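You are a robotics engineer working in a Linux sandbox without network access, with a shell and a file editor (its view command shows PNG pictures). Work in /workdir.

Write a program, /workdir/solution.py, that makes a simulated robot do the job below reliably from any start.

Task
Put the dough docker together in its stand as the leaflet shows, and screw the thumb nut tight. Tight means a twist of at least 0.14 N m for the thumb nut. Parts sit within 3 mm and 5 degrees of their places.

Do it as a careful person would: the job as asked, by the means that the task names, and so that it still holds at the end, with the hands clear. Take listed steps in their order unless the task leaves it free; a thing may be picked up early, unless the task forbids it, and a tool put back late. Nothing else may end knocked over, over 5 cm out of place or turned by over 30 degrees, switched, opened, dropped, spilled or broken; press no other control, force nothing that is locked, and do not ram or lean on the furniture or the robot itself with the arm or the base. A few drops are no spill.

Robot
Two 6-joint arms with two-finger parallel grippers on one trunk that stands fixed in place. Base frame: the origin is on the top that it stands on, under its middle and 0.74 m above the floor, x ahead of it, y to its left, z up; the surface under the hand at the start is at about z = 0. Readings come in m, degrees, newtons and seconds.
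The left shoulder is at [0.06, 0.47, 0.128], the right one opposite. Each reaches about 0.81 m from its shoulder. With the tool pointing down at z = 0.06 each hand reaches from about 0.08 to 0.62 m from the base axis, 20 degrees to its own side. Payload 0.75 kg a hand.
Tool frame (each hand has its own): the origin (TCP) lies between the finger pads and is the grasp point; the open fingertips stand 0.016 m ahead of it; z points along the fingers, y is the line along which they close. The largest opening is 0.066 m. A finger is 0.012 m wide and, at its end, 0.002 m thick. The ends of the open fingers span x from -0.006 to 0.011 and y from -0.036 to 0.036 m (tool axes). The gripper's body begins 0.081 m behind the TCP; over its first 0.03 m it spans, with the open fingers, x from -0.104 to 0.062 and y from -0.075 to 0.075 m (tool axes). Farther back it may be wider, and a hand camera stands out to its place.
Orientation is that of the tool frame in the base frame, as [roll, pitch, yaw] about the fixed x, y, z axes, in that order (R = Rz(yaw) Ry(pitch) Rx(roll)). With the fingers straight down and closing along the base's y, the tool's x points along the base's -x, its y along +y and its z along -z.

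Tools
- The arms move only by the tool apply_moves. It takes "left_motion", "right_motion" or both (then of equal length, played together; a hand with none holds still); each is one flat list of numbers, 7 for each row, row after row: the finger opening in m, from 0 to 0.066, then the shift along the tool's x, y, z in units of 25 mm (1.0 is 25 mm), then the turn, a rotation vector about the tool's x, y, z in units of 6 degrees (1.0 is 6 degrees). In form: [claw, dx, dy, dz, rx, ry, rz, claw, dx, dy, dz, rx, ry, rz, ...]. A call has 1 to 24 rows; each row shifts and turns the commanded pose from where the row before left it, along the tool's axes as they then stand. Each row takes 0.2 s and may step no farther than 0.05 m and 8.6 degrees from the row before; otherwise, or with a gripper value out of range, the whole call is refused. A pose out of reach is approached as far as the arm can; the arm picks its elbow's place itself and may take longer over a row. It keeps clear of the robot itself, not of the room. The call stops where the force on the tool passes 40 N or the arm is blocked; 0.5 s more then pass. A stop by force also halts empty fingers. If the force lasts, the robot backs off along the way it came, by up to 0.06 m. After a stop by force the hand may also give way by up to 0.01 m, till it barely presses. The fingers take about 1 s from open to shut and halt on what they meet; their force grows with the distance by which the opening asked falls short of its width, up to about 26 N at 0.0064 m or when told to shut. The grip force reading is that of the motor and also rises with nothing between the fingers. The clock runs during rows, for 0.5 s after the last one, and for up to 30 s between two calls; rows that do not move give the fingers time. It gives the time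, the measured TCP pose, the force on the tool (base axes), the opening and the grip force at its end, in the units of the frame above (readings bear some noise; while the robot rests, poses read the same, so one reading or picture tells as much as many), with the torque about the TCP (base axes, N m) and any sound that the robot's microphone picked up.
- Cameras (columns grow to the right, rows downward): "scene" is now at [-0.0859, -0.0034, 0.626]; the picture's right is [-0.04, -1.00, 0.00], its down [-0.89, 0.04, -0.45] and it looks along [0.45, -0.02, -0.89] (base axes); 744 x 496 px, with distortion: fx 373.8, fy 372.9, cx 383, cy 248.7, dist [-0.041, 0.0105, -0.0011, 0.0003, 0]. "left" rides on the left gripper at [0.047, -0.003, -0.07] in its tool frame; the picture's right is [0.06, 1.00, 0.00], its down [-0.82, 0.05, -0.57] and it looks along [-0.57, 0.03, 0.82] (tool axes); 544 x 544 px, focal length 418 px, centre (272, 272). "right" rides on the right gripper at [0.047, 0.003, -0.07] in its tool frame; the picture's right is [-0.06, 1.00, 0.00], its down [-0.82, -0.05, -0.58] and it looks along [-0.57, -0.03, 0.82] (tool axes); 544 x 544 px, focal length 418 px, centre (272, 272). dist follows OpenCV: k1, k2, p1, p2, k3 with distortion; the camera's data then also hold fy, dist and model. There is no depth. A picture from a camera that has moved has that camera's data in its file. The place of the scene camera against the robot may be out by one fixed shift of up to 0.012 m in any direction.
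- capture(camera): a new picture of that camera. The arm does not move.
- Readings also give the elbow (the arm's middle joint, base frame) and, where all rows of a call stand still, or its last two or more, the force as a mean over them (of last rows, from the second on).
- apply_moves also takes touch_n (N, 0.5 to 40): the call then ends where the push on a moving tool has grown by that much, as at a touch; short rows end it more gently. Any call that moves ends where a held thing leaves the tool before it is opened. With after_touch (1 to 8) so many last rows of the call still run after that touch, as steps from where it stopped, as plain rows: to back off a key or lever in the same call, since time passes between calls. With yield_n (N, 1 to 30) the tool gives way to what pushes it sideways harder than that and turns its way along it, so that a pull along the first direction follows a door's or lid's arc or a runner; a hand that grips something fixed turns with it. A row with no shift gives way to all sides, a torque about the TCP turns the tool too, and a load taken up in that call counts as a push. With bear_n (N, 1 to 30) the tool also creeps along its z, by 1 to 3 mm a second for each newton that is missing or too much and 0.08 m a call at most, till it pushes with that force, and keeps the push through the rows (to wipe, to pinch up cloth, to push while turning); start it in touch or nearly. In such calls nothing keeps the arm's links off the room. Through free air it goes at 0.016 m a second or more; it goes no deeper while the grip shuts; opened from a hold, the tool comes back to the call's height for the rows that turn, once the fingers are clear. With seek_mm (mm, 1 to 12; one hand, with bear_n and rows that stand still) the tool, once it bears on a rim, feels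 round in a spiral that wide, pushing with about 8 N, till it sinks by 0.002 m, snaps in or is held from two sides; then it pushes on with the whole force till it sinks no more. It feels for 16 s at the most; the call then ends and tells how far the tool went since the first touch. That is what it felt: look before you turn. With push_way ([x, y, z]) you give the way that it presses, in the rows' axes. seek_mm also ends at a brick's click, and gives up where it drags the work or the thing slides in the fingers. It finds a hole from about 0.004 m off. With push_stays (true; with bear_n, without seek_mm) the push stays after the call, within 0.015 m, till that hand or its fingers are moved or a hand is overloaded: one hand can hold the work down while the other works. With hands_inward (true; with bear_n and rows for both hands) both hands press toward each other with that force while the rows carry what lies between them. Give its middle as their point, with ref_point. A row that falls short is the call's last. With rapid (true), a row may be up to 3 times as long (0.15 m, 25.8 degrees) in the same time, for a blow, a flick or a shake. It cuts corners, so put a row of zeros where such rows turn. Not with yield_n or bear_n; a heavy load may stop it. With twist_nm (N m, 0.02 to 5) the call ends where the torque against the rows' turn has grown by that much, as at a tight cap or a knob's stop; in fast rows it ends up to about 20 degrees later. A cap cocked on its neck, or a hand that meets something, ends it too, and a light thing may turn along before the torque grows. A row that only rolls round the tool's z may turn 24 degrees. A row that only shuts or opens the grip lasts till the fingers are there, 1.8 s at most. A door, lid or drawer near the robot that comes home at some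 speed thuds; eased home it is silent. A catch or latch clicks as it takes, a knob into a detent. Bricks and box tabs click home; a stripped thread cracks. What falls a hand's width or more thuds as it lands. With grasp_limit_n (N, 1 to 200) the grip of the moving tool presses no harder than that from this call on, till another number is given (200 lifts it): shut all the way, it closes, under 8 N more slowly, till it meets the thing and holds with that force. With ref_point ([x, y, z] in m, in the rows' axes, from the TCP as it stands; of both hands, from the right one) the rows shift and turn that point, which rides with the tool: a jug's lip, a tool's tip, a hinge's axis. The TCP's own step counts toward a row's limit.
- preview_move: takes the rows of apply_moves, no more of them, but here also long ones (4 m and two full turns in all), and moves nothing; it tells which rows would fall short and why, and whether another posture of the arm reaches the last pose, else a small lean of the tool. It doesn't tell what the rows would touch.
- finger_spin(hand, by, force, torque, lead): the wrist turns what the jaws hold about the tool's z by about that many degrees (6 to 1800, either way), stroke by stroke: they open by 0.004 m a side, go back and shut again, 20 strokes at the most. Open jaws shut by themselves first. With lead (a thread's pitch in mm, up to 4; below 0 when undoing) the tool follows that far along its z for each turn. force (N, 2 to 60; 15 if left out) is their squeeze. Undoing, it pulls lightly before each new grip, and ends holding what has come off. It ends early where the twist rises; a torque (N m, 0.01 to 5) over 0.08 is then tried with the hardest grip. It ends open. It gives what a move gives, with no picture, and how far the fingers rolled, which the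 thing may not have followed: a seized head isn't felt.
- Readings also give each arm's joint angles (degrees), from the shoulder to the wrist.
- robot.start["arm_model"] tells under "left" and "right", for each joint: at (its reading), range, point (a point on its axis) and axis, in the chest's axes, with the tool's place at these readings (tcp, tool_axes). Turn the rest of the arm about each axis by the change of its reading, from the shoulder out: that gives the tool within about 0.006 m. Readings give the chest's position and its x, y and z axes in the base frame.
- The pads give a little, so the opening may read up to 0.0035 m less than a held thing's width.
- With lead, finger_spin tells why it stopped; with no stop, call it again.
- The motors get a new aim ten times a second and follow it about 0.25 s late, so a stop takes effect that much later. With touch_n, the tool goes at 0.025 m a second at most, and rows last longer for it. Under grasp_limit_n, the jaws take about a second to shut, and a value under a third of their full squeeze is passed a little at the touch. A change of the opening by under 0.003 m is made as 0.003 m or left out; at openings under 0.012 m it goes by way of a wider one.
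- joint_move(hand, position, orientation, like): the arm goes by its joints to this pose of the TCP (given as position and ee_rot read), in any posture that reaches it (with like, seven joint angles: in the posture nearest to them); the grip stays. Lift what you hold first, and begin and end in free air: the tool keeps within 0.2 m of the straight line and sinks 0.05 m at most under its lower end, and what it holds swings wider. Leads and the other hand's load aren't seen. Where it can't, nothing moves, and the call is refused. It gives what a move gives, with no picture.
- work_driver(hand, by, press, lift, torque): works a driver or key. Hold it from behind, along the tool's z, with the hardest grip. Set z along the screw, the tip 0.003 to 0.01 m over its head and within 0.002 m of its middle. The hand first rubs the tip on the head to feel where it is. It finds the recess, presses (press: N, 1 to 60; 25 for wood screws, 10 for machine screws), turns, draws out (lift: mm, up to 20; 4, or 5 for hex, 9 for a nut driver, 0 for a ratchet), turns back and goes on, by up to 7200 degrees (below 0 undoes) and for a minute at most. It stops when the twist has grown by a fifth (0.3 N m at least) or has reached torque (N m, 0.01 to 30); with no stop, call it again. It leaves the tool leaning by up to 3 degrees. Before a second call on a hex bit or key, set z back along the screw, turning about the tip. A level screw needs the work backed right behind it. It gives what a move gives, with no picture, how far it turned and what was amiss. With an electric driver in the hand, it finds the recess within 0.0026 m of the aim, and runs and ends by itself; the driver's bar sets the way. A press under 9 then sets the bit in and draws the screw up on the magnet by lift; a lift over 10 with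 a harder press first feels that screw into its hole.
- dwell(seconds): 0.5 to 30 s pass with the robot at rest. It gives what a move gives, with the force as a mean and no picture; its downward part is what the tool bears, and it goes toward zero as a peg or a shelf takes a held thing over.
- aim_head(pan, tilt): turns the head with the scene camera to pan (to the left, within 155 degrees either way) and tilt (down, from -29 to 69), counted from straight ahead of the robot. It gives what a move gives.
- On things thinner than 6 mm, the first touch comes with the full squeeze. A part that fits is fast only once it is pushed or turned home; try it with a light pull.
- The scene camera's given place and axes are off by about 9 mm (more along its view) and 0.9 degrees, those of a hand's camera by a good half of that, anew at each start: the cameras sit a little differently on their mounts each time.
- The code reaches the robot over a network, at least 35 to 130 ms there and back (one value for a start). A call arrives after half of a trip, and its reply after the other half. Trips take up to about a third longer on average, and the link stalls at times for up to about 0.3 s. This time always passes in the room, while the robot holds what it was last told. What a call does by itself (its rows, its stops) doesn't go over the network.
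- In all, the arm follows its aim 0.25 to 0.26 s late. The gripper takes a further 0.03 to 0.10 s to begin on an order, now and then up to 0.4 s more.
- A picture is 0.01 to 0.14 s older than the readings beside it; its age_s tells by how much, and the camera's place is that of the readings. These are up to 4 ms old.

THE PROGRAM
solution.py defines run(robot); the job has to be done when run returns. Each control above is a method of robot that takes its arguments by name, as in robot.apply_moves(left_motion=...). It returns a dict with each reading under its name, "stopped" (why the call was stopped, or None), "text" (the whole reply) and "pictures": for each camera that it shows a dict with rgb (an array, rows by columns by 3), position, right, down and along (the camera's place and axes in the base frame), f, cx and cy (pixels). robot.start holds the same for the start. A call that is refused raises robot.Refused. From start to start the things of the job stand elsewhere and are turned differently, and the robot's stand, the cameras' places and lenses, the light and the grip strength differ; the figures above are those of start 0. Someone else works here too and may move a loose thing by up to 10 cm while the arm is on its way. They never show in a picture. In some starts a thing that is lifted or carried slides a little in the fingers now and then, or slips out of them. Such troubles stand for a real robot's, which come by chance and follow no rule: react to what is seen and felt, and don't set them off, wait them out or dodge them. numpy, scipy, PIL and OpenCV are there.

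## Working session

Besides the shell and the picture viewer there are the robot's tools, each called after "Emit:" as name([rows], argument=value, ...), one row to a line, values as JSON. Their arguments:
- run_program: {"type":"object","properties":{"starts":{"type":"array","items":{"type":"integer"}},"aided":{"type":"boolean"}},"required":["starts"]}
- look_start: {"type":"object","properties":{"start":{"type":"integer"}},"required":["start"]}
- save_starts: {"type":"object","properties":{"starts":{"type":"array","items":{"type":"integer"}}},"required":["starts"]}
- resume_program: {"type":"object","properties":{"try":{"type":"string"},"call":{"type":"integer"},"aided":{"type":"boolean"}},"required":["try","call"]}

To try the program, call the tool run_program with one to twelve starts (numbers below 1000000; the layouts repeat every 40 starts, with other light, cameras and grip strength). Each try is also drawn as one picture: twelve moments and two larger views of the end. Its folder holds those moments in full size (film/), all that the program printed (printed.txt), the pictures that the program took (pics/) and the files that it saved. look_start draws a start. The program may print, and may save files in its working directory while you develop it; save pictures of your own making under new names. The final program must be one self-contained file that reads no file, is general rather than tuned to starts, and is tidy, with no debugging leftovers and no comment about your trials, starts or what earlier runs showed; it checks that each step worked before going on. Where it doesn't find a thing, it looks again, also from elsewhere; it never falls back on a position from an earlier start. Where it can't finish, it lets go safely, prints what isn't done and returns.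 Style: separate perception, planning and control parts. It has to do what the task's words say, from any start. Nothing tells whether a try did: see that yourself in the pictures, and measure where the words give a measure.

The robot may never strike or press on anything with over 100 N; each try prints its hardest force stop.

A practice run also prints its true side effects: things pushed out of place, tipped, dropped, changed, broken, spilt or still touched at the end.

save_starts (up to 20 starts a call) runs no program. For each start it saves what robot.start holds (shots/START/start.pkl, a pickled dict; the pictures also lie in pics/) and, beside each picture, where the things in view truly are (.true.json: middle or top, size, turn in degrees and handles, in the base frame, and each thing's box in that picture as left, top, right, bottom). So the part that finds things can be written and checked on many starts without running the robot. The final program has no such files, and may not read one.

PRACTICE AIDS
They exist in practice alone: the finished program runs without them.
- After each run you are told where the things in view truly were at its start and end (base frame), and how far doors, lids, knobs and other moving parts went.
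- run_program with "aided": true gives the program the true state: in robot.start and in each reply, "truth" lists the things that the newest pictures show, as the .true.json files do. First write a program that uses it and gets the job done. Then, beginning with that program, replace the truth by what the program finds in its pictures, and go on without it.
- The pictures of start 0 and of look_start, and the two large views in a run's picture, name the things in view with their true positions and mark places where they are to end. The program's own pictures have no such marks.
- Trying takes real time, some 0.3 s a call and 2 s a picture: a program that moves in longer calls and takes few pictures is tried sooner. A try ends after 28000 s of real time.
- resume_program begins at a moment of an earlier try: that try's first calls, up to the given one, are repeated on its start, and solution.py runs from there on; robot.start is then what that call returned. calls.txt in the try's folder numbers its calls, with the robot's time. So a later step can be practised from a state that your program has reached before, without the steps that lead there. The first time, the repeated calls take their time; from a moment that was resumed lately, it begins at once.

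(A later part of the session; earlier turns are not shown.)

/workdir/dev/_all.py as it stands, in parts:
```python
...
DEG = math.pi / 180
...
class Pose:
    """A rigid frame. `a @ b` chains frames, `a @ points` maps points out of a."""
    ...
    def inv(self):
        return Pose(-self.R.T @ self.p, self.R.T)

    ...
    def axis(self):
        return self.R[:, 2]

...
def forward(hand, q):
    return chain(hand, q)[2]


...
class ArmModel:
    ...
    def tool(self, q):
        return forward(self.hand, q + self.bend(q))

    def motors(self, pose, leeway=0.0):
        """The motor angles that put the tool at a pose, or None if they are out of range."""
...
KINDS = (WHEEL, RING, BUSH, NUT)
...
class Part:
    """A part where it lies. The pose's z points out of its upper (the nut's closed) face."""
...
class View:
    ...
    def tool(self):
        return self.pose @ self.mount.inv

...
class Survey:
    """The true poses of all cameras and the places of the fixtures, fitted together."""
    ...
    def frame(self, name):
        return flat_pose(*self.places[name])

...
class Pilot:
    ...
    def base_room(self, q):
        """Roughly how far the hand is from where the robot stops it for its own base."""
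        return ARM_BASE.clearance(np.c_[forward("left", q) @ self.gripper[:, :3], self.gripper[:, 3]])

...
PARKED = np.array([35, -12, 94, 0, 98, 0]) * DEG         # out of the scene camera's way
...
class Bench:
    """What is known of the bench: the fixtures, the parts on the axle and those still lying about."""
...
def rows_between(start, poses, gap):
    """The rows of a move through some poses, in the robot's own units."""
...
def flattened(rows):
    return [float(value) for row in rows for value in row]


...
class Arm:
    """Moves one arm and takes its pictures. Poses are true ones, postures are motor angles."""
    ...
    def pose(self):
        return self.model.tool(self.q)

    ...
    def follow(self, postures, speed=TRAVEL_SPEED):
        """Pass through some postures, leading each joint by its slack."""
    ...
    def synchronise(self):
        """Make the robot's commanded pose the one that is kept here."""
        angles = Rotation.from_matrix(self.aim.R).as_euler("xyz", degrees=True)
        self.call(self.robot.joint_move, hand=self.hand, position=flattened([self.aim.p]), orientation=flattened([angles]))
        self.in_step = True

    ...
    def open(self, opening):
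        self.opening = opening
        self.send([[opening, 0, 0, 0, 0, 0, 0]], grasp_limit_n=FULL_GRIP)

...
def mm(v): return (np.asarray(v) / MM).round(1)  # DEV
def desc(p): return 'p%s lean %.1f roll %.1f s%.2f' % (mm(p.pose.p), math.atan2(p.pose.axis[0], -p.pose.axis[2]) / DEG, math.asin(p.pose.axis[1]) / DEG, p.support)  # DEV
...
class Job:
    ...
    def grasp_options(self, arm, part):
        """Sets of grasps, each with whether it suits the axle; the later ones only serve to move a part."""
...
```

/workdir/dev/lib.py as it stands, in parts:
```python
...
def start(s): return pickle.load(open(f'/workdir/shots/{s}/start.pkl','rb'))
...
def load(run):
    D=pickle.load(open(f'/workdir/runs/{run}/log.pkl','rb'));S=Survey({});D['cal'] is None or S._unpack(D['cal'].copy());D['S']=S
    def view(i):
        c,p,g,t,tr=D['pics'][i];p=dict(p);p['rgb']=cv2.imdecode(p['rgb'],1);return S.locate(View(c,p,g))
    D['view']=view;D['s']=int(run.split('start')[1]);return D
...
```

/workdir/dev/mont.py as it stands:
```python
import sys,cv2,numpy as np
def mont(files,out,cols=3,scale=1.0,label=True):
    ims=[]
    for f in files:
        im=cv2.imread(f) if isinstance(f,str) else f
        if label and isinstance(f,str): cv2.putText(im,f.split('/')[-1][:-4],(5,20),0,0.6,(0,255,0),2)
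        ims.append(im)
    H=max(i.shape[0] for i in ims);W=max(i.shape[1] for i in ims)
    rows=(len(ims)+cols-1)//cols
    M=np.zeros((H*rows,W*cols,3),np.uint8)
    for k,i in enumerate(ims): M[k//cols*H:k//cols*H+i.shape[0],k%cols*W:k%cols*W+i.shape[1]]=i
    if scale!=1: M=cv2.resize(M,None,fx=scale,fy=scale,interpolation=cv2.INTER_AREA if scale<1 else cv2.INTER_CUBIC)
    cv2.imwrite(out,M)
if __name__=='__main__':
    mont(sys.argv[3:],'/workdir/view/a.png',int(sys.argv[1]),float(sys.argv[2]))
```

```bash
cd /workdir/dev; cat src/70_control.py; cat exp/common.py; cat exp/e6.py; cat build.py
```

```text
# =============================================================================
# Control
# =============================================================================

TRAVEL_SPEED = 0.17
GENTLE_GRIP, WHEEL_GRIP, FULL_GRIP = 7, 16, 200      # N


def within(across, height, degrees):
    """Tolerances for a pose: level, upright and in attitude."""
    return np.r_[across, across, height, [degrees * DEG] * 3]


class Setback(Exception):
    """A step that did not work out."""


def rows_between(start, poses, gap):
    """The rows of a move through some poses, in the robot's own units."""
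    rows = []
    for a, b in zip([start] + poses, poses):
        step = a.inv @ b
        rows.append([gap, *(step.p / 0.025), *(rotvec(step.R) / (6 * DEG))])
    return rows


def flattened(rows):
    return [float(value) for row in rows for value in row]


def subdivided(hand, start, postures, step, turn):
    """More postures along the same way, so that the tool makes no longer step than those given."""
    path = []
    for a, b in zip([start] + postures, postures):
        poses = [forward(hand, a + share * (b - a)) for share in np.linspace(0, 1, 7)]
        pace = max(max(np.linalg.norm(v.p - u.p) / step, np.linalg.norm(rotvec(u.R.T @ v.R)) / turn)
                   for u, v in zip(poses, poses[1:]))
        count = int(6 * pace) + 1
        path += [a + (k + 1) / count * (b - a) for k in range(count)]
    return path


class Slack:
    """How far each joint's command has to lead it, backwards and forwards, before it moves."""

    PER_LOAD = np.array([[0, -0.245, -0.17, -0.8, -0.3, 0], [0, -0.09, -0.02, -0.8, -0.3, 0]]) * DEG

    def __init__(self, hand):
        self.hand = hand
        self.direction = np.zeros(6)
        self.unloaded = np.array([[-0.12, -0.8, -0.3, -0.1, -0.15, -0.1], [0.12, 0.4, 0.3, 0.1, 0.15, 0.1]]) * DEG

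    def leads(self, q):
        return self.unloaded + self.PER_LOAD * gravity_torques(self.hand, q)

    def command(self, q, change):
        backwards, forwards = self.leads(q)
        return q + np.where(change > 2e-4, forwards, np.where(change < -2e-4, backwards, (backwards + forwards) / 2))

    def learn(self, command, q, change):
        errors = command - q - self.leads(q)
        for way, moved in enumerate((change < -0.15 * DEG, change > 0.15 * DEG)):
            self.unloaded[way] += np.where(moved, 0.35 * np.clip(errors[way], -0.5 * DEG, 0.5 * DEG), 0)
            self.direction[moved] = 2 * way - 1


class Arm:
    """Moves one arm and takes its pictures. Poses are true ones, postures are motor angles."""

    def __init__(self, robot, hand, survey):
        self.robot, self.hand, self.survey = robot, hand, survey
        self.slack = Slack(hand)
        self.opening, self.view = MAX_GAP, None
        self.note(robot.start)
        self.aim, self.in_step = self.reading, False
        self.picture_shift = robot.start["pictures"][hand]["position"] - (self.reading @ CAMERA_MOUNT[hand]).p

    @property
    def model(self):
        return self.survey.arms[self.hand]

    @property
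    def pose(self):
        return self.model.tool(self.q)

    def note(self, reply):
        turn = Rotation.from_euler("xyz", reply[self.hand + "_ee_rot"], degrees=True).as_matrix()
        self.reading = Pose(reply[self.hand + "_position"], turn)
        self.q = inverse(self.hand, self.reading)
        self.gap = reply[self.hand + "_finger_gap"]
        self.twist = -float(self.reading.axis @ reply[self.hand + "_ft_torque"])
        self.reply = NOW[0] = reply  # DEV

    def call(self, control, **arguments):
        try:
            reply = control(**arguments)
        except self.robot.Refused as refusal:
            self.aim, self.in_step = self.reading, False
            raise Setback(f"a move of the {self.hand} arm was refused: {refusal}") from refusal
        self.note(reply)
        return reply

    def send(self, rows, **options):
        """Play some rows; gives False if they ended at a rising twist, as asked for."""
        for first in range(0, len(rows), 24):
            reply = self.call(self.robot.apply_moves, **{self.hand + "_motion": flattened(rows[first:first + 24])}, **options)
            if reply["stopped"] or "out of reach" in reply["text"]:
                self.aim, self.in_step = self.reading, "is now the measured one" in (reply["stopped"] or "")
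                if "twist_nm" in options and "torque grew" in reply["text"]:
                    return False
                raise Setback(f"the {self.hand} arm was stopped: {reply['stopped'] or 'out of reach'}")
        return True

    def commands(self, postures, speed):
        """The postures that the arm passes row by row, and those that it has to be told for that."""
        path = subdivided(self.hand, self.q, postures, 0.2 * speed, 7.5 * DEG)
        led = [self.slack.command(b, b - a) for a, b in zip([self.q] + path, path)]
        return path, subdivided(self.hand, inverse(self.hand, self.aim), led, 0.047, 8.3 * DEG)

    def allows(self, postures):
        """Whether the robot itself finds all these postures in reach and clear of its own body."""
        commands = self.commands(postures, TRAVEL_SPEED)[1]
        poses = [forward(self.hand, q) for q in commands[:-12][::len(commands) // 12 + 1] + commands[-12:]]
        rows = rows_between(self.aim, poses, self.opening)
        try:
            return "fall short" not in self.robot.preview_move(**{self.hand + "_motion": flattened(rows)})["text"]
        except self.robot.Refused:
            return False

    def follow(self, postures, speed=TRAVEL_SPEED):
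        """Pass through some postures, leading each joint by its slack."""
        path, commands = self.commands(postures, speed)
        poses = [forward(self.hand, q) for q in commands]
        rows, before = rows_between(self.aim, poses, self.opening), self.q
        self.aim = poses[-1]
        self.send(rows)
        last_change = path[-1] - ([before] + path)[-2]
        self.slack.learn(commands[-1], self.q, np.where(last_change * (self.q - before) > 0, self.q - before, 0))
        LOG.append((self.hand, self.reply['time_s'], before, path[-1], commands[-1], self.q, speed, len(rows)))  # DEV

    def synchronise(self):
        """Make the robot's commanded pose the one that is kept here."""
        angles = Rotation.from_matrix(self.aim.R).as_euler("xyz", degrees=True)
        self.call(self.robot.joint_move, hand=self.hand, position=flattened([self.aim.p]), orientation=flattened([angles]))
        self.in_step = True

    def glide(self, goal, speed=0.06):
        """Go to a pose along a straight line."""
        path = [self.model.motors(pose, JOINT_LEEWAY) for pose in poses_between(self.pose, goal)]
        if path[-1] is None:
            raise Setback(f"the {self.hand} arm cannot reach that far")
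        self.follow([q for q in path if q is not None], speed)

    def roll(self, angle, step, **options):
        """Turn the last joint alone, clockwise as seen from the wrist."""
        count = max(1, math.ceil(abs(angle) / step - 1e-6))
        self.aim = self.aim @ Pose(R=rot(EZ * angle))
        return self.send([[self.opening, 0, 0, 0, 0, 0, angle / count / (6 * DEG)]] * count, **options)

    def steady_twist(self):
        first = self.twist
        self.call(self.robot.dwell, seconds=0.5)
        return (first + self.twist) / 2

    def wrist_friction(self):
        """The twist that is read while the last joint turns clockwise in free air."""
        twists = []
        for _ in range(5):
            self.roll(1.2 * DEG, 1.2 * DEG)
            twists.append(self.steady_twist())
        say('friction', np.round(twists, 3))  # DEV
        return max(0.0, np.mean(twists[1:]))

    def miss(self, goal, point, tolerance):
        """How far a point of the tool and its attitude are from a goal, in units of their tolerances."""
        return np.r_[goal @ point - self.pose @ point, rotvec(goal.R @ self.pose.R.T)] / tolerance

    def nudge(self, goal, point, tolerance, speed=0.03):
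        """One short step to a goal, with the coarse shoulder and elbow only where they do more good than harm."""
        axes, joints, _ = chain(self.hand, self.q)
        effect = np.c_[np.cross(axes, self.pose @ point - joints), axes].T / tolerance[:, None]
        miss, options = self.miss(goal, point, tolerance), []
        for used in itertools.product((1,), (0, 1), (0, 1), (1,), (1,), (1,)):
            J = effect * used
            change = np.linalg.solve(J.T @ J + np.eye(6) * 100, J.T @ miss)
            if np.all((self.q + change < JOINT_HIGH + 0.3 * DEG) | (change < 0)) or not options:
                scatter = np.where(change * self.slack.direction > 0, 0.08, 0.2) * DEG * used
                options.append((np.sum((J @ change - miss) ** 2) + np.sum((effect * scatter) ** 2), change))
        self.follow([self.q + min(options, key=lambda option: option[0])[1]], speed)

    def settle(self, goal, point, tolerance, tries=5):
        for _ in range(tries):
            if np.abs(self.miss(goal, point, tolerance)).max() < 1:
                break
            self.nudge(goal, point, tolerance)
            say('  settle', (self.miss(goal, point, tolerance) * tolerance / np.r_[[MM] * 3, [DEG] * 3]).round(1))  # DEV
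        return np.abs(self.miss(goal, point, tolerance)).max() < 2

    def open(self, opening):
        self.opening = opening
        self.send([[opening, 0, 0, 0, 0, 0, 0]], grasp_limit_n=FULL_GRIP)

    def grip(self, force):
        self.opening = 0.0
        self.send([[0.0, 0, 0, 0, 0, 0, 0]], grasp_limit_n=force)

    def look(self):
        self.call(self.robot.dwell, seconds=0.5)
        picture = dict(self.robot.capture(camera=self.hand)["pictures"][self.hand])
        picture["position"] = picture["position"] - self.picture_shift
        self.view = self.survey.locate(View(self.hand, picture, self.gap))
        PICS.append((self.hand, picture, self.gap, self.reply['time_s'], self.reply.get('truth')))  # DEV
        return self.view


LOG, PICS, NOW, REC = [], [], [{}], []  # DEV
def say(*a): open('say.txt', 'a').write(' '.join(map(str, ('%.0f' % NOW[0].get('time_s', 0), '#%d' % (len(PICS) - 1)) + a)) + '\n')  # DEV
def mm(v): return (np.asarray(v) / MM).round(1)  # DEV
def desc(p): return 'p%s lean %.1f roll %.1f s%.2f' % (mm(p.pose.p), math.atan2(p.pose.axis[0], -p.pose.axis[2]) / DEG, math.asin(p.pose.axis[1]) / DEG, p.support)  # DEV
def rec(tag, **k): REC.append(dict(tag=tag, pic=len(PICS) - 1, t=NOW[0].get('time_s'), **{n: (v.p, v.R) if isinstance(v, Pose) else v for n, v in k.items()}))  # DEV
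import pickle, time, os, traceback
np.set_printoptions(precision=4,suppress=True,linewidth=170)
def dump(**extra):
    small=[(c,{k:(cv2.imencode('.png',v)[1] if k=='rgb' else v) for k,v in p.items()},g,t,tr) for c,p,g,t,tr in PICS]
    cal=[r['x'] for r in REC if r['tag']=='cal']
    pickle.dump(dict(log=LOG,pics=small,rec=REC,cal=cal[-1] if cal else None,**extra),open('log.pkl','wb'))
_run=run
def run(robot):
    try: _run(robot)
    except Exception: say('CRASH',traceback.format_exc());print('CRASH')
    say('END cpu %.0f'%time.process_time());dump()
def _run(robot):
    job=Job(robot);job.set_up();B=job.bench
    def hard(spot):
        p=spot.pose.p
        edge=min(np.max(np.abs(B.survey.frame(n).inv@p)[:2]-np.array(SLABS[n][:2])/2) for n in ('blue','yellow'))
        return (p[0]<0.025)*(0.1-p[0])+(edge>-0.003)*(0.03+0.03*(spot.kind is NUT)+0.02*(spot.kind is WHEEL))
    fails=0
    for n in range(6):
        job.scan()
        spot=max(B.loose,key=hard)
        if hard(spot)<=0 or fails>2 or NOW[0]['time_s']>330: break
        B.easiest=lambda kind:min((s for s in B.loose if s.kind is kind),key=lambda s:np.linalg.norm(s.pose.p-spot.pose.p),default=None)
        scan=job.scan;job.scan=lambda:None
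        def step():
            arm=job.fetch(spot.kind)
            if arm: job.lay_down(arm)
            return True
        fails+=not job.attempt(step)
        job.scan=scan
    job.attempt(job.park)
import glob,sys
src=''.join(open(f).read() for f in sorted(glob.glob('/workdir/dev/src/*.py')))
if sys.argv[1]=='final':
    src=''.join(l for l in src.splitlines(True) if not l.rstrip().endswith('# DEV')).rstrip()+'\n'
else:
    src+='\n'+open('/workdir/dev/exp/common.py').read()+'\n'+open(f'/workdir/dev/exp/{sys.argv[1]}.py').read()
compile(src,'solution.py','exec')
open('/workdir/solution.py','w').write(src);print(len(src.splitlines()),'lines')
```

```bash
cd /workdir/dev; cat > exp/e8.py <<'EOF'
import re
def run(robot):
    S=Survey({});f=open('probe.txt','w')
    for h in ('right','left'):
        a=Arm(robot,h,S)
        a.follow([np.array([50,-5,100,0,85,0])*DEG]);a.synchronise()
        for q2,q3,q5 in ((-20,100,90),(0,100,80),(20,100,60),(-30,140,70),(10,130,40),(20,70,90),(-10,60,110),(30,90,60)):
            line=[]
            for q1 in (74,76,77,78,80,85,90,100,110,130):
                qs=[np.array([x,q2,q3,0,q5,0])*DEG for x in list(np.arange(50,q1,6))+[q1]]
                rows=rows_between(a.aim,[forward(h,q) for q in qs],0.03)
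                try: t=robot.preview_move(**{h+'_motion':flattened(rows)})['text']
                except robot.Refused as e: t='REF '+str(e)
                line.append('%d:%s'%(q1,'ok' if 'fall short' not in t and 'REF' not in t else 'X'))
                if q1 in (80,100) and q2 in (0,20): f.write('    %s %s\n'%(mm(forward(h,qs[-1]).p),t[:600]))
            f.write('%s %s %s\n'%(h,(q2,q3,q5),' '.join(line)))
    f.write(str(robot.start['arm_model'])[:3000])
EOF
python3 build.py e8
```

```text
2213 lines
```

Emit:
run_program(starts=[240], aided=true)

```text
start 240: the program ran to its end; ended at 20 s after 164 calls; force stops 0; side effects: none; picture: runs/027_start240/film.png
truly, at the start (base frame, m): end bush middle [0.09, -0.158, 0.009], turned 36.0 degrees; pin wheel middle [-0.022, 0.212, 0.013], turned 72.0 degrees; spacer ring middle [0.133, -0.214, 0.013], turned -12.0 degrees; pin wheel middle [-0.008, 0.302, 0.014], turned 21.0 degrees; spacer ring middle [0.054, -0.313, 0.013], turned -81.0 degrees; pin wheel middle [0.069, 0.164, 0.014], turned 89.0 degrees; spacer ring middle [0.199, -0.312, 0.013], turned 81.0 degrees; pin wheel middle [0.162, 0.287, 0.014], turned -90.0 degrees; spacer ring middle [-0.021, -0.308, 0.01], turned -62.0 degrees; pin wheel middle [0.203, 0.159, 0.014], turned -170.0 degrees; end bush middle [0.073, -0.22, 0.013], turned 73.0 degrees; thumb nut middle [0.008, -0.171, 0.017], turned -114.0 degrees; dough docker leaflet middle [0.389, 0.037, 0.133], turned -87.0 degrees; docker handle middle [0.167, -0.024, 0.084], turned -90.0 degrees; docker stand middle [0.167, -0.01, 0.045], turned -90.0 degrees; yellow parts board middle [0.12, -0.243, 0.004], turned -91.0 degrees
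truly, at the end (base frame, m): end bush middle [0.09, -0.158, 0.009], turned 36.0 degrees; pin wheel middle [-0.022, 0.212, 0.013], turned 72.0 degrees; spacer ring middle [0.133, -0.214, 0.013], turned -12.0 degrees; pin wheel middle [-0.008, 0.302, 0.014], turned 21.0 degrees; spacer ring middle [0.054, -0.313, 0.013], turned -81.0 degrees; pin wheel middle [0.069, 0.164, 0.014], turned 89.0 degrees; spacer ring middle [0.199, -0.312, 0.013], turned 81.0 degrees; pin wheel middle [0.162, 0.287, 0.014], turned -90.0 degrees; spacer ring middle [-0.021, -0.308, 0.01], turned -62.0 degrees; pin wheel middle [0.203, 0.159, 0.014], turned -170.0 degrees; end bush middle [0.073, -0.22, 0.013], turned 73.0 degrees; thumb nut middle [0.008, -0.171, 0.017], turned -114.0 degrees; dough docker leaflet middle [0.389, 0.037, 0.133], turned -87.0 degrees; docker handle middle [0.167, -0.024, 0.084], turned -90.0 degrees; blue wheel board middle [0.117, 0.24, 0.004], turned -90.0 degrees; yellow parts board middle [0.12, -0.243, 0.004], turned -91.0 degrees
```

```bash
cd /workdir/runs/027_start240; cat probe.txt | cut -c1-900
```

```text
right (-20, 100, 90) 74:ok 76:ok 77:ok 78:X 80:X 85:X 90:X 100:X 110:X 130:X
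    [ 121.7 -120.   175.9] right hand would fall short: row 6 (row 6: the arm would meet the robot's body; short by 0.018 m and 3.0 degrees; no clear posture reaches the last pose from here; it does with the tool turned by [-9.0, 12.0, 0.0] degrees about the base axes)
    [  -1.7 -120.   175.9] right hand would fall short: row 6, 7, 8, 9, 10 (row 6: the arm would meet the robot's body; short by 0.018 m and 3.0 degrees; no clear posture reaches the last pose from here)
right (0, 100, 80) 74:ok 76:ok 77:ok 78:X 80:X 85:X 90:X 100:X 110:X 130:X
    [132.7 -57.6  39.4] right hand would fall short: row 6 (row 6: the arm would meet the robot's body; short by 0.024 m and 3.0 degrees; no clear posture reaches the last pose from here; it does with the tool turned by [-9.0, 12.0, 0.0] degrees about the base axes)
    [-12.7 -57.6  39.4] right hand would fall short: row 6, 7, 8, 9, 10 (row 6: the arm would meet the robot's body; short by 0.024 m and 3.0 degrees; no clear posture reaches the last pose from here)
right (20, 100, 60) 74:ok 76:ok 77:ok 78:X 80:X 85:X 90:X 100:X 110:X 130:X
right (-30, 140, 70) 74:ok 76:ok 77:ok 78:X 80:X 85:X 90:X 100:X 110:X 130:X
right (10, 130, 40) 74:ok 76:ok 77:ok 78:X 80:X 85:X 90:X 100:X 110:X 130:X
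    [139.7 -18.  189.4] right hand would fall short: row 6 (row 6: the arm would meet the robot's body; short by 0.025 m and 3.0 degrees; no clear posture reaches the last pose from here; it does with the tool turned by [-9.0, 12.0, 0.0] degrees about the base axes)
    [-19.7 -18.  189.4] right hand would fall short: row 6, 7, 8, 9, 10 (row 6: the arm would meet the robot's body; short by 0.025 m and 3.0 degrees; no clear posture reaches the last pose from here)
right (20, 70, 90) 74:ok 76:ok 77:ok 78:X 80:X 85:X 90:X 100:X 110:X 130:X
right (-10, 60, 110) 74:ok 76:ok 77:ok 78:X 80:X 85:X 90:X 100:X 110:X 130:X
right (30, 90, 60) 74:ok 76:ok 77:ok 78:X 80:X 85:X 90:X 100:X 110:X 130:X
left (-20, 100, 90) 74:ok 76:ok 77:ok 78:X 80:X 85:X 90:X 100:X 110:X 130:X
    [121.7 120.  175.9] left hand would fall short: row 6 (row 6: the arm would meet the robot's body; short by 0.02 m and 3.0 degrees; no clear posture reaches the last pose from here; it does with the tool turned by [-3.0, 15.0, 0.0] degrees about the base axes)
    [ -1.7 120.  175.9] left hand would fall short: row 6, 7, 8, 9, 10 (row 6: the arm would meet the robot's body; short by 0.02 m and 3.0 degrees; no clear posture reaches the last pose from here)
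left (0, 100, 80) 74:ok 76:ok 77:ok 78:X 80:X 85:X 90:X 100:X 110:X 130:X
    [132.7  57.6  39.4] left hand would fall short: row 6 (row 6: the arm would meet the robot's body; short by 0.023 m and 3.0 degrees; no clear posture reaches the last pose from here; it does with the tool turned by [-3.0, 15.0, 0.0] degrees about the base axes)
    [-12.7  57.6  39.4] left hand would fall short: row 6, 7, 8, 9, 10 (row 6: the arm would meet the robot's body; short by 0.023 m and 3.0 degrees; no clear posture reaches the last pose from here)
left (20, 100, 60) 74:ok 76:ok 77:ok 78:X 80:X 85:X 90:X 100:X 110:X 130:X
left (-30, 140, 70) 74:ok 76:ok 77:ok 78:X 80:X 85:X 90:X 100:X 110:X 130:X
left (10, 130, 40) 74:ok 76:ok 77:ok 78:X 80:X 85:X 90:X 100:X 110:X 130:X
    [139.7  18.  189.4] left hand would fall short: row 6 (row 6: the arm would meet the robot's body; short by 0.026 m and 3.0 degrees; no clear posture reaches the last pose from here; it does with the tool turned by [-3.0, 15.0, 0.0] degrees about the base axes)
    [-19.7  18.  189.4] left hand would fall short: row 6, 7, 8, 9, 10 (row 6: the arm would meet the robot's body; short by 0.026 m and 3.0 degrees; no clear posture reaches the last pose from here)
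left (20, 70, 90) 74:ok 76:ok 77:ok 78:X 80:X 85:X 90:X 100:X 110:X 130:X
left (-10, 60, 110) 74:ok 76:ok 77:ok 78:X 80:X 85:X 90:X 100:X 110:X 130:X
left (30, 90, 60) 74:ok 76:ok 77:ok 78:X 80:X 85:X 90:X 100:X 110:X 130:X
{'left': {'at': [60.99, 24.46, 0.0, 45.08, 0.02, 111.2, 60.93], 'range': [[-175.0, 175.0], [-104.0, 70.0], [0.0, 0.0], [2.0, 178.0], [-175.0, 175.0], [-105.0, 126.0], [-175.0, 175.0]], 'point': [[0.06, 0.47, -0.048], [0.06, 0.47, 0.0], [0.06, 0.47, 0.0], [0.1465, 0.314, 0.2485], [0.2374, 0.1501, 0.3183], [0.2828, 0.0681, 0.3533], [0.2821, 0.0693, 0.2486]], 'axis': [[0.0, 0.0, -1.0], [0.8745, 0.485, 0.0], [0.0, 0.0, 0.0], [0.8745, 0.485, 0.0], [-0.4544, 0.8194, -0.3495], [0.8746, 0.4848, -0.0004], [0.0066, -0.0111, 0.9999]], 'slides': [False, False, False, False, False, False, False], 'tcp': [0.2816, 0.0704, 0.1536], 'tool_axes': [[-1.0, 0.0005, 0.0058], [0.0005, 0.9999, 0.0111], [-0.0058, 0.0111, -0.9999]]}, 'right': {'at': [50.6, 11.17, 0.0, 65.12, 0.17, 104.43, 50.44], 'range': [[-175.0, 175.0], [-104.0, 70.0], [0.0, 0.0], [2.0, 178.0], [-175.0, 175.0], [-105.0, 126.0], [-175.0, 175.0]
```

```bash
cd /workdir/dev; cat t29.py; grep -v "settle\|down \|hover" ../runs/026_start375/say.txt | grep -n -B3 -A28 "grasp False" | head -90; cat src/30_things.py
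```

```text
from lib import *
class A: pass
for run in sys.argv[1:]:
    D=load(run);r=min([r for r in D['rec'] if r['tag']=='inspect'],key=lambda r:r['pose'][0][0]+r['pose'][0][1]);kind=[k for k in KINDS if k.name==r['kind']][0]
    part=Part(kind,Pose(*r['pose']));S=D['S'];job=Job(None);job.bench=Bench(S);m=S.arms['right'];a=A();a.model=m;a.q=PARKED;a.hand='right'
    print(run,kind.name,mm(part.pose.p),part.pose.axis.round(2),(m.errors[:6]/DEG).round(1))
    for i,(suits,pil,opts) in enumerate(job.grasp_options(a,part)):
        t=time.time();V=list(itertools.islice(opts,2));print('  set',i,len(V),'%.1fs'%(time.time()-t))
        for v in V:
            q=m.motors(v.tool);print('      ',(q/DEG).round(1),mm(pil.base_room(q)),'x_up %.2f'%v.tool.R[2,0],desc(Part(kind,v.tool.inv@part.pose)))
94-504 #81 ===== 5 pin wheel [ 36.5 193.   14. ] s0.73 loose 7
95-509 #82   not allowed left [ 64. -29. 161.  62.  42.  74.]
96-513 #83 inspect left [ 35.9 189.7  14.2] off [-0.6 -3.3  0.2] tilt 0 s0.78 2
97:515 #83   grasp False 62.0 [ 67.  -7. 144.  48.  52.  60.]
98-516 #84   again [-0.1  0.7  0.5] s0.76
99-523 #84   gap 51.5 expect p[ 3.3  0.4 13.2] lean 36.2 roll -0.0 s0.00
100-527 #85   held p[ 3.6 -0.2 14.4] lean 35.1 roll -0.9 s0.73 gap 51.2
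101-536 #86 ===== 5 pin wheel [143.  281.5  14. ] s0.75 loose 7
102-546 #88 inspect left [143.7 280.5  14.2] off [ 0.7 -1.   0.2] tilt 0 s0.75 2
103-551 #88   grasp True 66.0 [ 66.  -6. 133.  -1.  68.   3.]
104-552 #89   again [-1.1  0.8  1. ] s0.74
105-556 #89   gap 50.2 expect p[ 3.8  0.1 11.9] lean 15.3 roll -0.0 s0.00
106-560 #90   held p[ 4.6 -0.2 13. ] lean 15.3 roll -0.7 s0.74 gap 49.5
107-565 #90 at axle [ 72.  -4. 103.   6.  69. 142.] [array([ 25., -28.,  46.]), array([ 12., -40.,  42.])]
108-566 #91   held p[ 4.6 -0.1 13.2] lean 15.4 roll -1.0 s0.66 gap 49.5
109-566 #91   tip [ 0.7 -2.3  0. ] 16.8
110-575 #92   held p[ 4.5 -0.1 13.6] lean 15.4 roll -0.6 s0.61 gap 49.5
111-575 #92   on [ -0.1   0.2 -23.4]
112-585 #93 stack [-0.2  2.6 -1.6] s0.58 sight 31
113-587 #94 ===== 6 spacer ring [  -5.5 -251.    14. ] s0.48 loose 6
114-596 #96 inspect right [  -6.7 -248.1   13. ] off [-1.2  2.9 -1. ] tilt 0 s0.85 2
115-599 #96   grasp True 37.0 [ 68.  -8. 148.  46.  61.  48.]
116-600 #97   again [-0.7  0.1  0.1] s0.81
117-606 #97   gap 19.8 expect p[ 1.9 -0.6 14.6] lean 41.4 roll 0.2 s0.00
118-609 #98   held p[ 3.  0. 15.] lean 40.4 roll 0.2 s0.86 gap 19.1
119-612 #98 at axle [ 68.   8.  97.  35.  49. 123.] [array([ 6., 20., 50.]), array([  8., -17.,  52.])]
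120-614 #99   held p[ 3.1  0.  14.7] lean 40.7 roll -0.1 s0.77 gap 19.1
121-614 #99   tip [-0.4  1.7  0. ] 33.1
122-622 #100   held p[ 2.8 -0.  15.4] lean 42.6 roll -0.3 s0.76 gap 19.1
123-622 #100   on [ -0.7   0.4 -19.9]
124-634 #101 stack [ 1.4 -2.7 -3.6] s0.76 sight 31
125-637 #102 ===== 7 pin wheel [-17.5 277.   14. ] s0.41 loose 5
126-645 #104 inspect left [-17.3 274.2  12.8] off [ 0.2 -2.8 -1.2] tilt 23 s0.81 2
127:648 #104   grasp False 62.0 [ 69.  -2. 145.  41.  70.  36.]
128-649 #105   again [-0.6  1.  -0.4] s0.78
129-653 #105   gap 51.5 expect p[ 1.8 -0.1 13.1] lean 68.8 roll 0.1 s0.00
130-656 #106   held p[ 2.8 -0.3 15.6] lean 66.8 roll 0.4 s0.73 gap 51.2
131-668 #107 ===== 7 pin wheel [131.  299.5  14. ] s0.62 loose 5
132-677 #109 inspect left [129.6 300.7  14.2] off [-1.4  1.2  0.2] tilt 0 s0.74 2
133-681 #109   grasp True 66.0 [ 70. -10. 138.  -4.  68.  -5.]
134-682 #110   again [-0.5  1.1  1.1] s0.75
135-686 #110   gap 49.8 expect p[ 3.6 -0.8 12.6] lean 15.4 roll 0.2 s0.00
136-690 #111   held p[ 5.1 -0.2 12.9] lean 15.4 roll -0.3 s0.73 gap 49.5
137-695 #111 at axle [ 72.  -4. 103.   7.  70. 141.] [array([ 25., -29.,  46.]), array([ 12., -40.,  42.])]
138-696 #112   held p[ 5.  -0.1 13.3] lean 15.3 roll -1.1 s0.68 gap 49.5
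139-696 #112   tip [ 0.6 -1.7  0. ] 15.2
140-706 #113   held p[ 5.  -0.1 13.4] lean 14.3 roll -0.6 s0.60 gap 49.5
141-706 #113   on [  0.3   0.2 -23.3]
142-715 #114 stack [-0.5  2.2 -1.6] s0.59 sight 31
143-718 #115 ===== 8 spacer ring [ -32.5 -308.    14. ] s0.55 loose 4
144-726 #117 inspect right [ -33.2 -306.2    9.9] off [-0.7  1.8 -4.1] tilt 39 s0.84 2
145-726 #117   not allowed right [ 72.  -7. 151.  45.  65.  31.]
146-726 #117   not allowed right [  72.   -0.  147.   40.   74. -160.]
147-726 #117   not allowed right [ 71.  -7. 152.  46.  65.  40.]
148:744 #117   grasp False 66.0 [  72.    2.  146.   44.   74. -162.]
149-745 #118   again [-0.5 -1.4 -1.9] s0.79
150-753 #118   gap 4.3 expect p[ 7.9 20.3 12. ] lean -93.6 roll -10.3 s0.00
151-753 #118 SETBACK the fingers missed the spacer ring
152-763 #119 ===== 8 spacer ring [ -43. -281.   14.] s0.38 loose 4
153-771 #121 inspect right [ -46.  -281.5    5. ] off [-3.  -0.5 -9. ] tilt 0 s0.87 2
154-788 #121 ===== 8 end bush [  44. -293.   14.] s0.40 loose 4
155-794 #123 inspect right [  42.2 -292.4   12.5] off [-1.8  0.6 -1.5] tilt 0 s0.84 2
156-797 #123   grasp True 48.0 [ 67.  -9. 143.  22.  69.  37.]
157-798 #124   again [-0.2  0.   0.5] s0.94
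158-802 #124   gap 31.4 expect p[ 2.6 -0.8 14.5] lean 30.1 roll 0.2 s0.00
159-806 #125   held p[ 2.8 -0.  14.9] lean 29.0 roll 0.6 s0.83 gap 30.7
160-814 #126 ===== 8 spacer ring [ -43. -281.   14.] s0.39 loose 4
161-822 #128 inspect right [ -45.6 -281.6    5. ] off [-2.6 -0.6 -9. ] tilt 0 s0.87 2
162-838 #128 SETBACK neither hand can take the spacer ring
163-838 #129 ===== 8 spacer ring [ -43. -281.   14.] s0.39 loose 4
164-846 #131 inspect right [ -45.9 -281.6    5. ] off [-2.9 -0.6 -9. ] tilt 0 s0.86 2
165-864 #131 SETBACK neither hand can take the spacer ring
166-864 #132 ===== 8 spacer ring [ -43. -281.   14.] s0.38 loose 4
167-872 #134 inspect right [ -45.4 -281.4    5. ] off [-2.4 -0.4 -9. ] tilt 0 s0.88 2
168-887 #134 SETBACK neither hand can take the spacer ring
169-887 #135 ===== 8 spacer ring [ -43. -281.   14.] s0.39 loose 4
170-895 #137 inspect right [ -45.8 -281.6    5. ] off [-2.8 -0.6 -9. ] tilt 0 s0.87 2
171-911 #137 SETBACK neither hand can take the spacer ring
172-911 #138 ===== 8 spacer ring [ -43. -281.   14.] s0.38 loose 4
173-918 #140 inspect right [ -45.8 -281.5    5. ] off [-2.8 -0.5 -9. ] tilt 0 s0.88 2
174-935 #140 SETBACK neither hand can take the spacer ring
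175-935 #141 ===== 8 spacer ring [ -43. -281.   14.] s0.38 loose 4
176-943 #143 inspect right [ -45.7 -281.7    5. ] off [-2.7 -0.7 -9. ] tilt 0 s0.88 2
# =============================================================================
# The things of the job
# =============================================================================

class Kind:
    """A sort of part: a round body about its z axis, perhaps with pins round it or a dome on top."""

    def __init__(self, name, hub, height, pins=0.0, dome=0.0):
        self.name, self.hub, self.height, self.radius = name, hub, height, hub + pins
        top = height / 2
        cap = [(0.6 * hub, top - 0.33 * dome)] if dome else []
        self.profile = np.array([(0, -top), (hub, -top), (hub, top - dome)] + cap + [(0, top)])


WHEEL = Kind("pin wheel", 0.015, 0.012, pins=0.011)
RING = Kind("spacer ring", 0.0105, 0.010)
BUSH = Kind("end bush", 0.016, 0.009)
NUT = Kind("thumb nut", 0.013, 0.017, dome=0.003)
KINDS = (WHEEL, RING, BUSH, NUT)
LEAFLET_ORDER = (BUSH,) + (WHEEL, RING) * 4 + (WHEEL, BUSH, NUT)
PIN_PITCH = 30 * DEG
THREAD_LENGTH = 0.008                                # how far the nut sinks from resting on the axle to its seat
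TIGHT = 0.14                                         # N m
BORE_RADIUS = 0.0044
FLAT = 8 * DEG                                       # a part tilted less than this lies flat
TURNED_OVER = Pose(R=rot(EX * math.pi))

BOARD_HEIGHT = 0.008
SLABS = {"blue": (0.27, 0.19, BOARD_HEIGHT), "yellow": (0.27, 0.15, BOARD_HEIGHT), "stand": (0.09, 0.22, 0.008)}
LEAFLET_WIDTH, LEAFLET_RUN, LEAFLET_HEIGHT, LEAFLET_DEPTH = 0.42, 0.1, 0.265, 0.2
# In the stand's frame:
AXLE_TIP = np.array([0.0, 0.07, 0.155])
AXLE_RADIUS, TIP_RADIUS = 0.004, 0.0031
SHOULDER_HEIGHT = 0.026                              # where the first part comes to lie
STAND_BOXES = (((-0.018, 0.008, 0), (0.018, 0.092, 0.022)),             # socket
               ((-0.011, 0.018, 0), (0.011, 0.028, 0.097)),             # the frame's upright
               ((-0.013, -0.114, 0.072), (0.013, 0.028, 0.099)),        # handle
               ((-0.021, -0.084, 0), (0.021, -0.056, 0.089)))           # its rest


class Part:
    """A part where it lies. The pose's z points out of its upper (the nut's closed) face."""

    def __init__(self, kind, pose, support=0.0):
        self.kind, self.pose, self.support = kind, pose, support

    @property
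    def tilt(self):
        return angle_between(self.pose.axis, EZ)
```

```bash
cd /workdir/dev; cat lib.py; cat > t60.py <<'EOF'
from lib import *
class A: pass
run=sys.argv[1]
D=load(run)
rs=[r for r in D['rec'] if r['tag']=='inspect' and r['pose'][0][0]<-0.02 and r['pose'][0][1]<0][:2]
for r in rs:
    kind=[k for k in KINDS if k.name==r['kind']][0]
    part=Part(kind,Pose(*r['pose']));S=D['S'];job=Job(None);job.bench=Bench(S);m=S.arms['right'];a=A();a.model=m;a.q=PARKED;a.hand='right'
    print(run,kind.name,mm(part.pose.p),part.pose.axis.round(2),(m.errors[:6]/DEG).round(1),'in board',mm(S.frame('yellow').inv@part.pose.p))
    for i,(suits,pil,opts) in enumerate(job.grasp_options(a,part)):
        t=time.time();V=list(itertools.islice(opts,3));print('  set',i,len(V),'%.1fs'%(time.time()-t))
        for v in V:
            q=m.motors(v.tool);print('      ',(q/DEG).round(1),mm(pil.base_room(q)),'x_up %.2f y_up %.2f'%(v.tool.R[2,0],v.tool.R[2,1]),desc(Part(kind,v.tool.inv@part.pose)))
EOF
python3 t60.py ../runs/026_start375; ls ../runs | grep -E "start(15|55|95|135|215|255|295|335|375)$"
```

```text
import glob,pickle,json,sys,time
sys.path.insert(0,'/workdir/dev')
_src=''.join(open(f).read() for f in sorted(glob.glob('/workdir/dev/src/*.py')))
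open('/workdir/dev/_all.py','w').write(_src)
from _all import *
import _all
from mont import mont
np.set_printoptions(precision=4,suppress=True,linewidth=170)
def bgr(v,g=1.0): return (255*(np.clip(v.image[:,:,::-1],0,255)/255)**g).astype(np.uint8).copy()
def dots(im,px,c=(0,255,0),k=1):
    for p in np.asarray(px).reshape(-1,2):
        if abs(p).max()<5000: cv2.circle(im,(int(((p[0]+0.5)*k-0.5)*16),int(((p[1]+0.5)*k-0.5)*16)),14,c,-1,cv2.LINE_AA,4)
def truth(s): return json.load(open(f'/workdir/shots/{s%40}/pics/000_scene.true.json'))['things']
def start(s): return pickle.load(open(f'/workdir/shots/{s}/start.pkl','rb'))
def true_parts(s):
    T=truth(s);out=[]
    S=true_survey(s)
    for t in T:
        k=[k for k in KINDS if k.name==t['name']]
        if not k: continue
        c=np.array(t['centre']);R=rot(EZ*t['yaw']*DEG)
        if t['tilt']>3:
            best=None
            for n in ('blue','yellow'):
                F=S.frame(n);l=F.inv@c;h=np.array(SLABS[n][:2])/2
                d=np.abs(l[:2])-h;i=np.argmax(d)
                if best is None or d[i]<best[0]: best=(d[i],F.R[:,i]*np.sign(l[i]))
            R=rot(np.cross(EZ,best[1])*t['tilt']*DEG)@R
        out.append(Part(k[0],Pose(c,R)))
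    return out
def true_survey(s):
    cal=pickle.load(open('/workdir/dev/scene_cal.pkl','rb'));S=Survey({});S._unpack(cal[s%40].copy());T=truth(s)
    for n in ('blue','yellow','stand','leaflet'):
        t=[t for t in T if n in t['name']]
        if t:
            t=t[0];yaw=wrap(t['yaw']*DEG+math.pi/2,math.pi)
            S.places[n]=np.r_[np.array(t['centre'][:2])-(heading(yaw)[:2]*0.0965 if n=='leaflet' else 0),yaw]
    return S
def load(run):
    D=pickle.load(open(f'/workdir/runs/{run}/log.pkl','rb'));S=Survey({});D['cal'] is None or S._unpack(D['cal'].copy());D['S']=S
    def view(i):
        c,p,g,t,tr=D['pics'][i];p=dict(p);p['rgb']=cv2.imdecode(p['rgb'],1);return S.locate(View(c,p,g))
    D['view']=view;D['s']=int(run.split('start')[1]);return D
def runs(n): return sorted((r.split('/')[-1] for r in glob.glob(f'/workdir/runs/{n:03d}_start*')),key=lambda r:int(r.split('start')[1]))
def draw_part(v,part,camera=None,r=60,k=2,text=''):
    fr=(camera or v.pose).inv@part.pose;c=v.pixels(fr.p)
    im=cv2.resize(cv2.getRectSubPix(bgr(v),(2*r,2*r),tuple(map(float,c))),None,fx=k,fy=k,interpolation=cv2.INTER_CUBIC)
    for o,col in ((silhouette,(0,255,0)),(face_lines,(255,0,255))):
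        px=v.pixels(fr@o(part.kind,fr.inv.p)[0]);dots(im,px[v.sees(px)]-c+r-0.5,col,k)
    cv2.putText(im,text,(2,12),0,0.42,(0,0,0),3);cv2.putText(im,text,(2,12),0,0.42,(255,255,255),1)
    return im
../runs/026_start375 spacer ring [ -33.2 -306.2    9.9] [-0.61 -0.18  0.77] [-1.2  0.9  0.   1.   0.5 -3.1] in board [-145.8  -67.5    9.9]
  set 0 0 0.0s
  set 1 0 0.0s
  set 2 1 0.0s
       [  75.1    5.5  148.9   43.6   66.9 -153.8] -1.0 x_up -0.77 y_up 0.01 p[ 4.1 -0.  12.5] lean -90.0 roll 0.0 s0.00
  set 3 3 0.0s
       [ 74.9  -0.4 153.   50.6  58.7  24.7] -2.3 x_up 0.70 y_up 0.10 p[  1.4 -18.5  12.7] lean 84.0 roll -0.0 s0.00
       [  72.2    3.6  152.    52.2   63.5 -160. ] -1.3 x_up -0.77 y_up -0.10 p[ 4.3 18.5 12.5] lean -90.0 roll -0.0 s0.00
       [  73.9    1.1  152.7   51.6   61.3 -157.3] -2.2 x_up -0.74 y_up -0.10 p[ 3.5 18.5 12.5] lean -87.0 roll -0.0 s0.00
  set 4 3 0.2s
       [  75.1    5.5  148.9   43.6   66.9 -153.8] -1.0 x_up -0.77 y_up 0.01 p[ 4.1 -0.  12.5] lean -90.0 roll 0.0 s0.00
       [  75.4    5.1  148.9   43.8   67.  -142.8] -1.3 x_up -0.76 y_up 0.15 p[ 6.3 -0.5 12.5] lean -90.0 roll 10.5 s0.00
       [  75.2    5.1  149.1   43.7   67.  -164.1] -3.9 x_up -0.76 y_up -0.13 p[ 5.5  0.4 12.5] lean -90.0 roll -10.5 s0.00
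  set 5 3 0.3s
       [  75.4    5.8  148.2   47.8   65.5 -155. ] 9.3 x_up -0.77 y_up -0.04 p[ 3.9 18.5 12.5] lean -90.0 roll 0.0 s0.00
       [ 74.   -0.6 153.7  51.2  58.5  34.1] -4.7 x_up 0.71 y_up -0.02 p[ -1.  -17.7  13. ] lean 84.0 roll -10.5 s0.00
       [  73.3    4.4  150.8   50.7   64.1 -158.3] 2.1 x_up -0.77 y_up -0.08 p[ 4.1 18.5 12.5] lean -90.0 roll 0.0 s0.00
../runs/026_start375 spacer ring [ -46.  -281.5    5. ] [-0. -0.  1.] [-1.2  0.9  0.   1.   0.5 -3.1] in board [-158.8  -42.9    5. ]
  set 0 0 0.0s
  set 1 0 0.0s
  set 2 0 0.0s
  set 3 1 0.0s
       [  75.6   -0.2  155.6   64.2   54.5 -146.9] 2.5 x_up -0.74 y_up -0.00 p[ 6.2 18.5 15. ] lean -48.0 roll -0.0 s0.00
  set 4 0 0.2s
  set 5 1 0.4s
       [  75.2   -0.9  156.6   65.8   53.8 -147. ] -0.5 x_up -0.74 y_up -0.00 p[ 6.3 18.5 15. ] lean -48.0 roll -0.0 s0.00
022_start95
023_start215
024_start215
025_start255
025_start295
025_start335
026_start375
```

```bash
cd /workdir/dev; cat t51.py; python3 t51.py 2>&1 | tail -60
```

```text
from lib import *
import re
for n in (18,19,23,26):
  for run in runs(n):
    txt=open(f'/workdir/runs/{run}/say.txt').read()
    i=txt.find('===== 11 thumb')
    if i<0: continue
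    D=pickle.load(open(f'/workdir/runs/{run}/log.pkl','rb'))
    L=txt[i:].split('\n');sq=lambda s:re.sub(r'\s+',' ',s).replace('[ ','[')
    for k,l in enumerate(L):
        if '   on ' in l:
            ax=[m for m in L[:k] if 'at axle' in m][-1];tip=[m for m in L[:k] if '  tip ' in m][-1];hov=[m for m in L[:k] if 'hover' in m][-1];held=L[k-1]
            pic=int(l.split()[1][1:]);tr=[t for p in D['pics'][pic+1:pic+3] for t in (p[4] or []) if 'nut' in t['name']]
            print(run[1:3],run[9:],sq(ax.split('axle')[1].split(']')[0]).replace('.',''),'| lean',held.split('lean')[1][:5],'| tip',sq(tip.split('tip')[1]),'| hov',sq(hov.split('hover')[1]),'| on',sq(l.split('on')[1]),'|',(tr[0]['centre'],tr[0]['tilt']) if tr else '')
18 1  [69 22 70 21 74 120 | lean  25.8 | tip  [1.1 0.9 0. ] 25.2 | hov  [0.3 -0.1 -6.5] | on  [0.2 0.3 -4.7] | ([0.167, 0.06, 0.161], 0)
18 2  [68 20 73 20 72 119 | lean  25.7 | tip  [1.5 2.2 0. ] 27.7 | hov  [0.5 0.3 -0.3] | on  [-1.6 1. -3.5] | ([0.167, 0.06, 0.161], 0)
18 3  [71 16 78 4 64 165 | lean  24.8 | tip  [0.4 -0.5 0. ] 29.4 | hov  [-2.2 1. -4.6] | on  [0.8 0.8 -1.1] | ([0.217, 0.06, 0.161], 0)
18 9  [68 17 77 11 65 155 | lean  23.4 | tip  [-0.1 -0. 0. ] 30.7 | hov  [-0.9 -0.3 -3.1] | on  [1.5 0.6 -1.8] | ([0.217, 0.06, 0.161], 0)
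19 50  [69 19 74 21 70 122 | lean  24.0 | tip  [1.3 0.6 0. ] 31.0 | hov  [-0.6 -1.2 -4. ] | on  [-0.9 2.3 -4.1] | ([0.167, 0.06, 0.161], 0)
19 65  [69 19 74 19 72 133 | lean  25.4 | tip  [0.6 0. 0. ] 26.6 | hov  [0.6 -1.1 -2. ] | on  [1.1 1.8 -2.3] | ([0.167, 0.06, 0.161], 0)
23 207  [71 14 84 21 61 130 | lean  28.7 | tip  [0.2 2.2 0. ] 37.8 | hov  [0.4 -1.4 -6.5] | on  [-0.1 0.2 -3. ] | ([0.166, 0.06, 0.161], 0)
23 210  [72 16 78 19 68 130 | lean  25.1 | tip  [0.2 0.4 0. ] 45.7 | hov  [0.3 1.5 -0.5] | on  [-0.6 0.3 -3.6] | ([0.167, 0.06, 0.161], 0)
23 211  [72 15 82 19 65 139 | lean  25.0 | tip  [-1.1 -0.2 0. ] 37.0 | hov  [0.2 0.6 -6.3] | on  [1.7 0.5 -0.6] | ([0.167, 0.06, 0.161], 0)
23 213  [67 22 72 24 65 119 | lean  30.9 | tip  [0.3 1.4 0. ] 26.8 | hov  [1.5 1.6 1. ] | on  [-1.6 0.6 -1.9] | ([0.167, 0.06, 0.161], 0)
23 224  [69 0 104 17 43 153 | lean  34.8 | tip  [-0.1 0.6 0. ] 32.1 | hov  [-0.3 0. -1.7] | on  [0.7 1.2 -1.9] | ([0.217, 0.01, 0.161], 0)
23 225  [67 17 77 23 63 137 | lean  30.6 | tip  [1.2 -0.3 0. ] 25.7 | hov  [0.1 0.4 -5.7] | on  [0.7 0.6 -2.9] | ([0.167, 0.06, 0.161], 0)
23 226  [71 8 97 28 46 134 | lean  36.9 | tip  [0.2 1.6 0. ] 49.6 | hov  [-0.1 -0.6 -2.7] | on  [0.2 0.1 2.6] | ([0.147, 0.032, 0.176], 0)
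23 226  [71 9 95 27 49 136 | lean  36.0 | tip  [0.4 1.2 0. ] 48.2 | hov  [0.5 -0.2 -6.5] | on  [0.8 0.2 3.1] | ([0.146, 0.032, 0.177], 2)
23 226  [71 9 94 27 51 137 | lean  35.7 | tip  [0.5 0.7 0. ] 48.5 | hov  [-1.4 0.1 -3.1] | on  [1.5 0.5 3.2] | ([0.147, 0.031, 0.177], 2)
23 226  [71 9 93 26 51 138 | lean  34.8 | tip  [0.4 0.7 0. ] 52.7 | hov  [-0.1 -0.1 -4.6] | on  [0.2 -0.2 2.6] | ([0.207, -0.163, 0.017], 0)
23 226  [73 10 90 17 55 149 | lean  31.6 | tip  [0.8 0.7 0. ] 51.9 | hov  [0.2 0.4 -5.6] | on  [-0.2 1.3 2.4] | ([0.142, 0.035, 0.183], 37)
23 226  [75 10 90 16 53 151 | lean  34.4 | tip  [1. 1. 0.] 29.7 | hov  [1.2 0. -6. ] | on  [0.8 0.9 -3.9] | ([0.163, 0.051, 0.158], 49)
23 229  [73 17 77 16 68 136 | lean  25.9 | tip  [0.9 0.2 0. ] 25.6 | hov  [0.4 0.2 -4.6] | on  [-0.5 0.8 -3.8] | ([0.167, 0.06, 0.161], 0)
23 230  [72 17 78 20 68 127 | lean  25.1 | tip  [0.2 0.5 0. ] 25.1 | hov  [-0.1 0.7 -2.6] | on  [-0.5 0.9 -2.3] | ([0.167, 0.06, 0.161], 0)
26 242  [72 46 26 12 108 88 | lean  12.8 | tip  [1.5 0.8 0. ] 16.7 | hov  [-1.1 -0.3 -0.9] | on  [-0.3 0.6 -2.7] | ([0.167, 0.06, 0.161], 0)
26 243  [72 26 60 3 83 163 | lean  11.8 | tip  [0.5 0.5 0. ] 23.1 | hov  [1.9 -0.3 -6.2] | on  [-0.4 0.4 -0.1] | ([0.213, 0.06, 0.163], 9)
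26 248  [68 15 78 8 77 152 | lean  13.1 | tip  [-1.7 1.3 0. ] 21.9 | hov  [0.5 0.2 -4.3] | on  [-0.2 0.4 -3.3] | ([0.217, 0.01, 0.161], 0)
26 258  [73 42 33 13 100 95 | lean  14.9 | tip  [-0.8 1.6 0. ] 7.0 | hov  [0.9 0.5 -3.7] | on  [-0.6 0.7 -7.1] | 
26 259  [73 46 25 9 106 100 | lean  10.8 | tip  [-1.5 -0.5 0. ] 11.9 | hov  [-1.5 -1.5 -2.5] | on  [1.1 3.6 -2.3] | ([0.176, 0.071, 0.155], 91)
26 268  [67 15 77 8 75 153 | lean  14.9 | tip  [0.1 -0.4 0. ] 22.0 | hov  [-0.9 -0.5 -2.2] | on  [-0. 1.7 -0.8] | ([0.218, 0.01, 0.161], 0)
26 278  [73 35 45 10 99 101 | lean  11.0 | tip  [0.4 -1.7 0. ] 10.5 | hov  [-0.2 -0. -2.6] | on  [-0.5 0.8 -2.7] | ([0.167, 0.06, 0.161], 0)
26 280  [74 8 94 23 48 147 | lean  32.5 | tip  [0.3 -0.6 0. ] 37.4 | hov  [1. -0.7 -3.5] | on  [-1.5 1.6 2.7] | ([0.167, 0.06, 0.161], 0)
26 389  [71 22 68 17 78 125 | lean  23.1 | tip  [0.2 0. 0. ] 31.5 | hov  [-0. 0.1 -3.4] | on  [0.3 0. -3.7] | ([0.166, 0.06, 0.161], 0)
26 394  [73 37 42 8 102 97 | lean  11.8 | tip  [-1.2 1.9 0. ] 13.1 | hov  [-0.8 0.6 -0.9] | on  [0.2 -1.8 -3. ] | ([0.167, 0.056, 0.163], 9)
```

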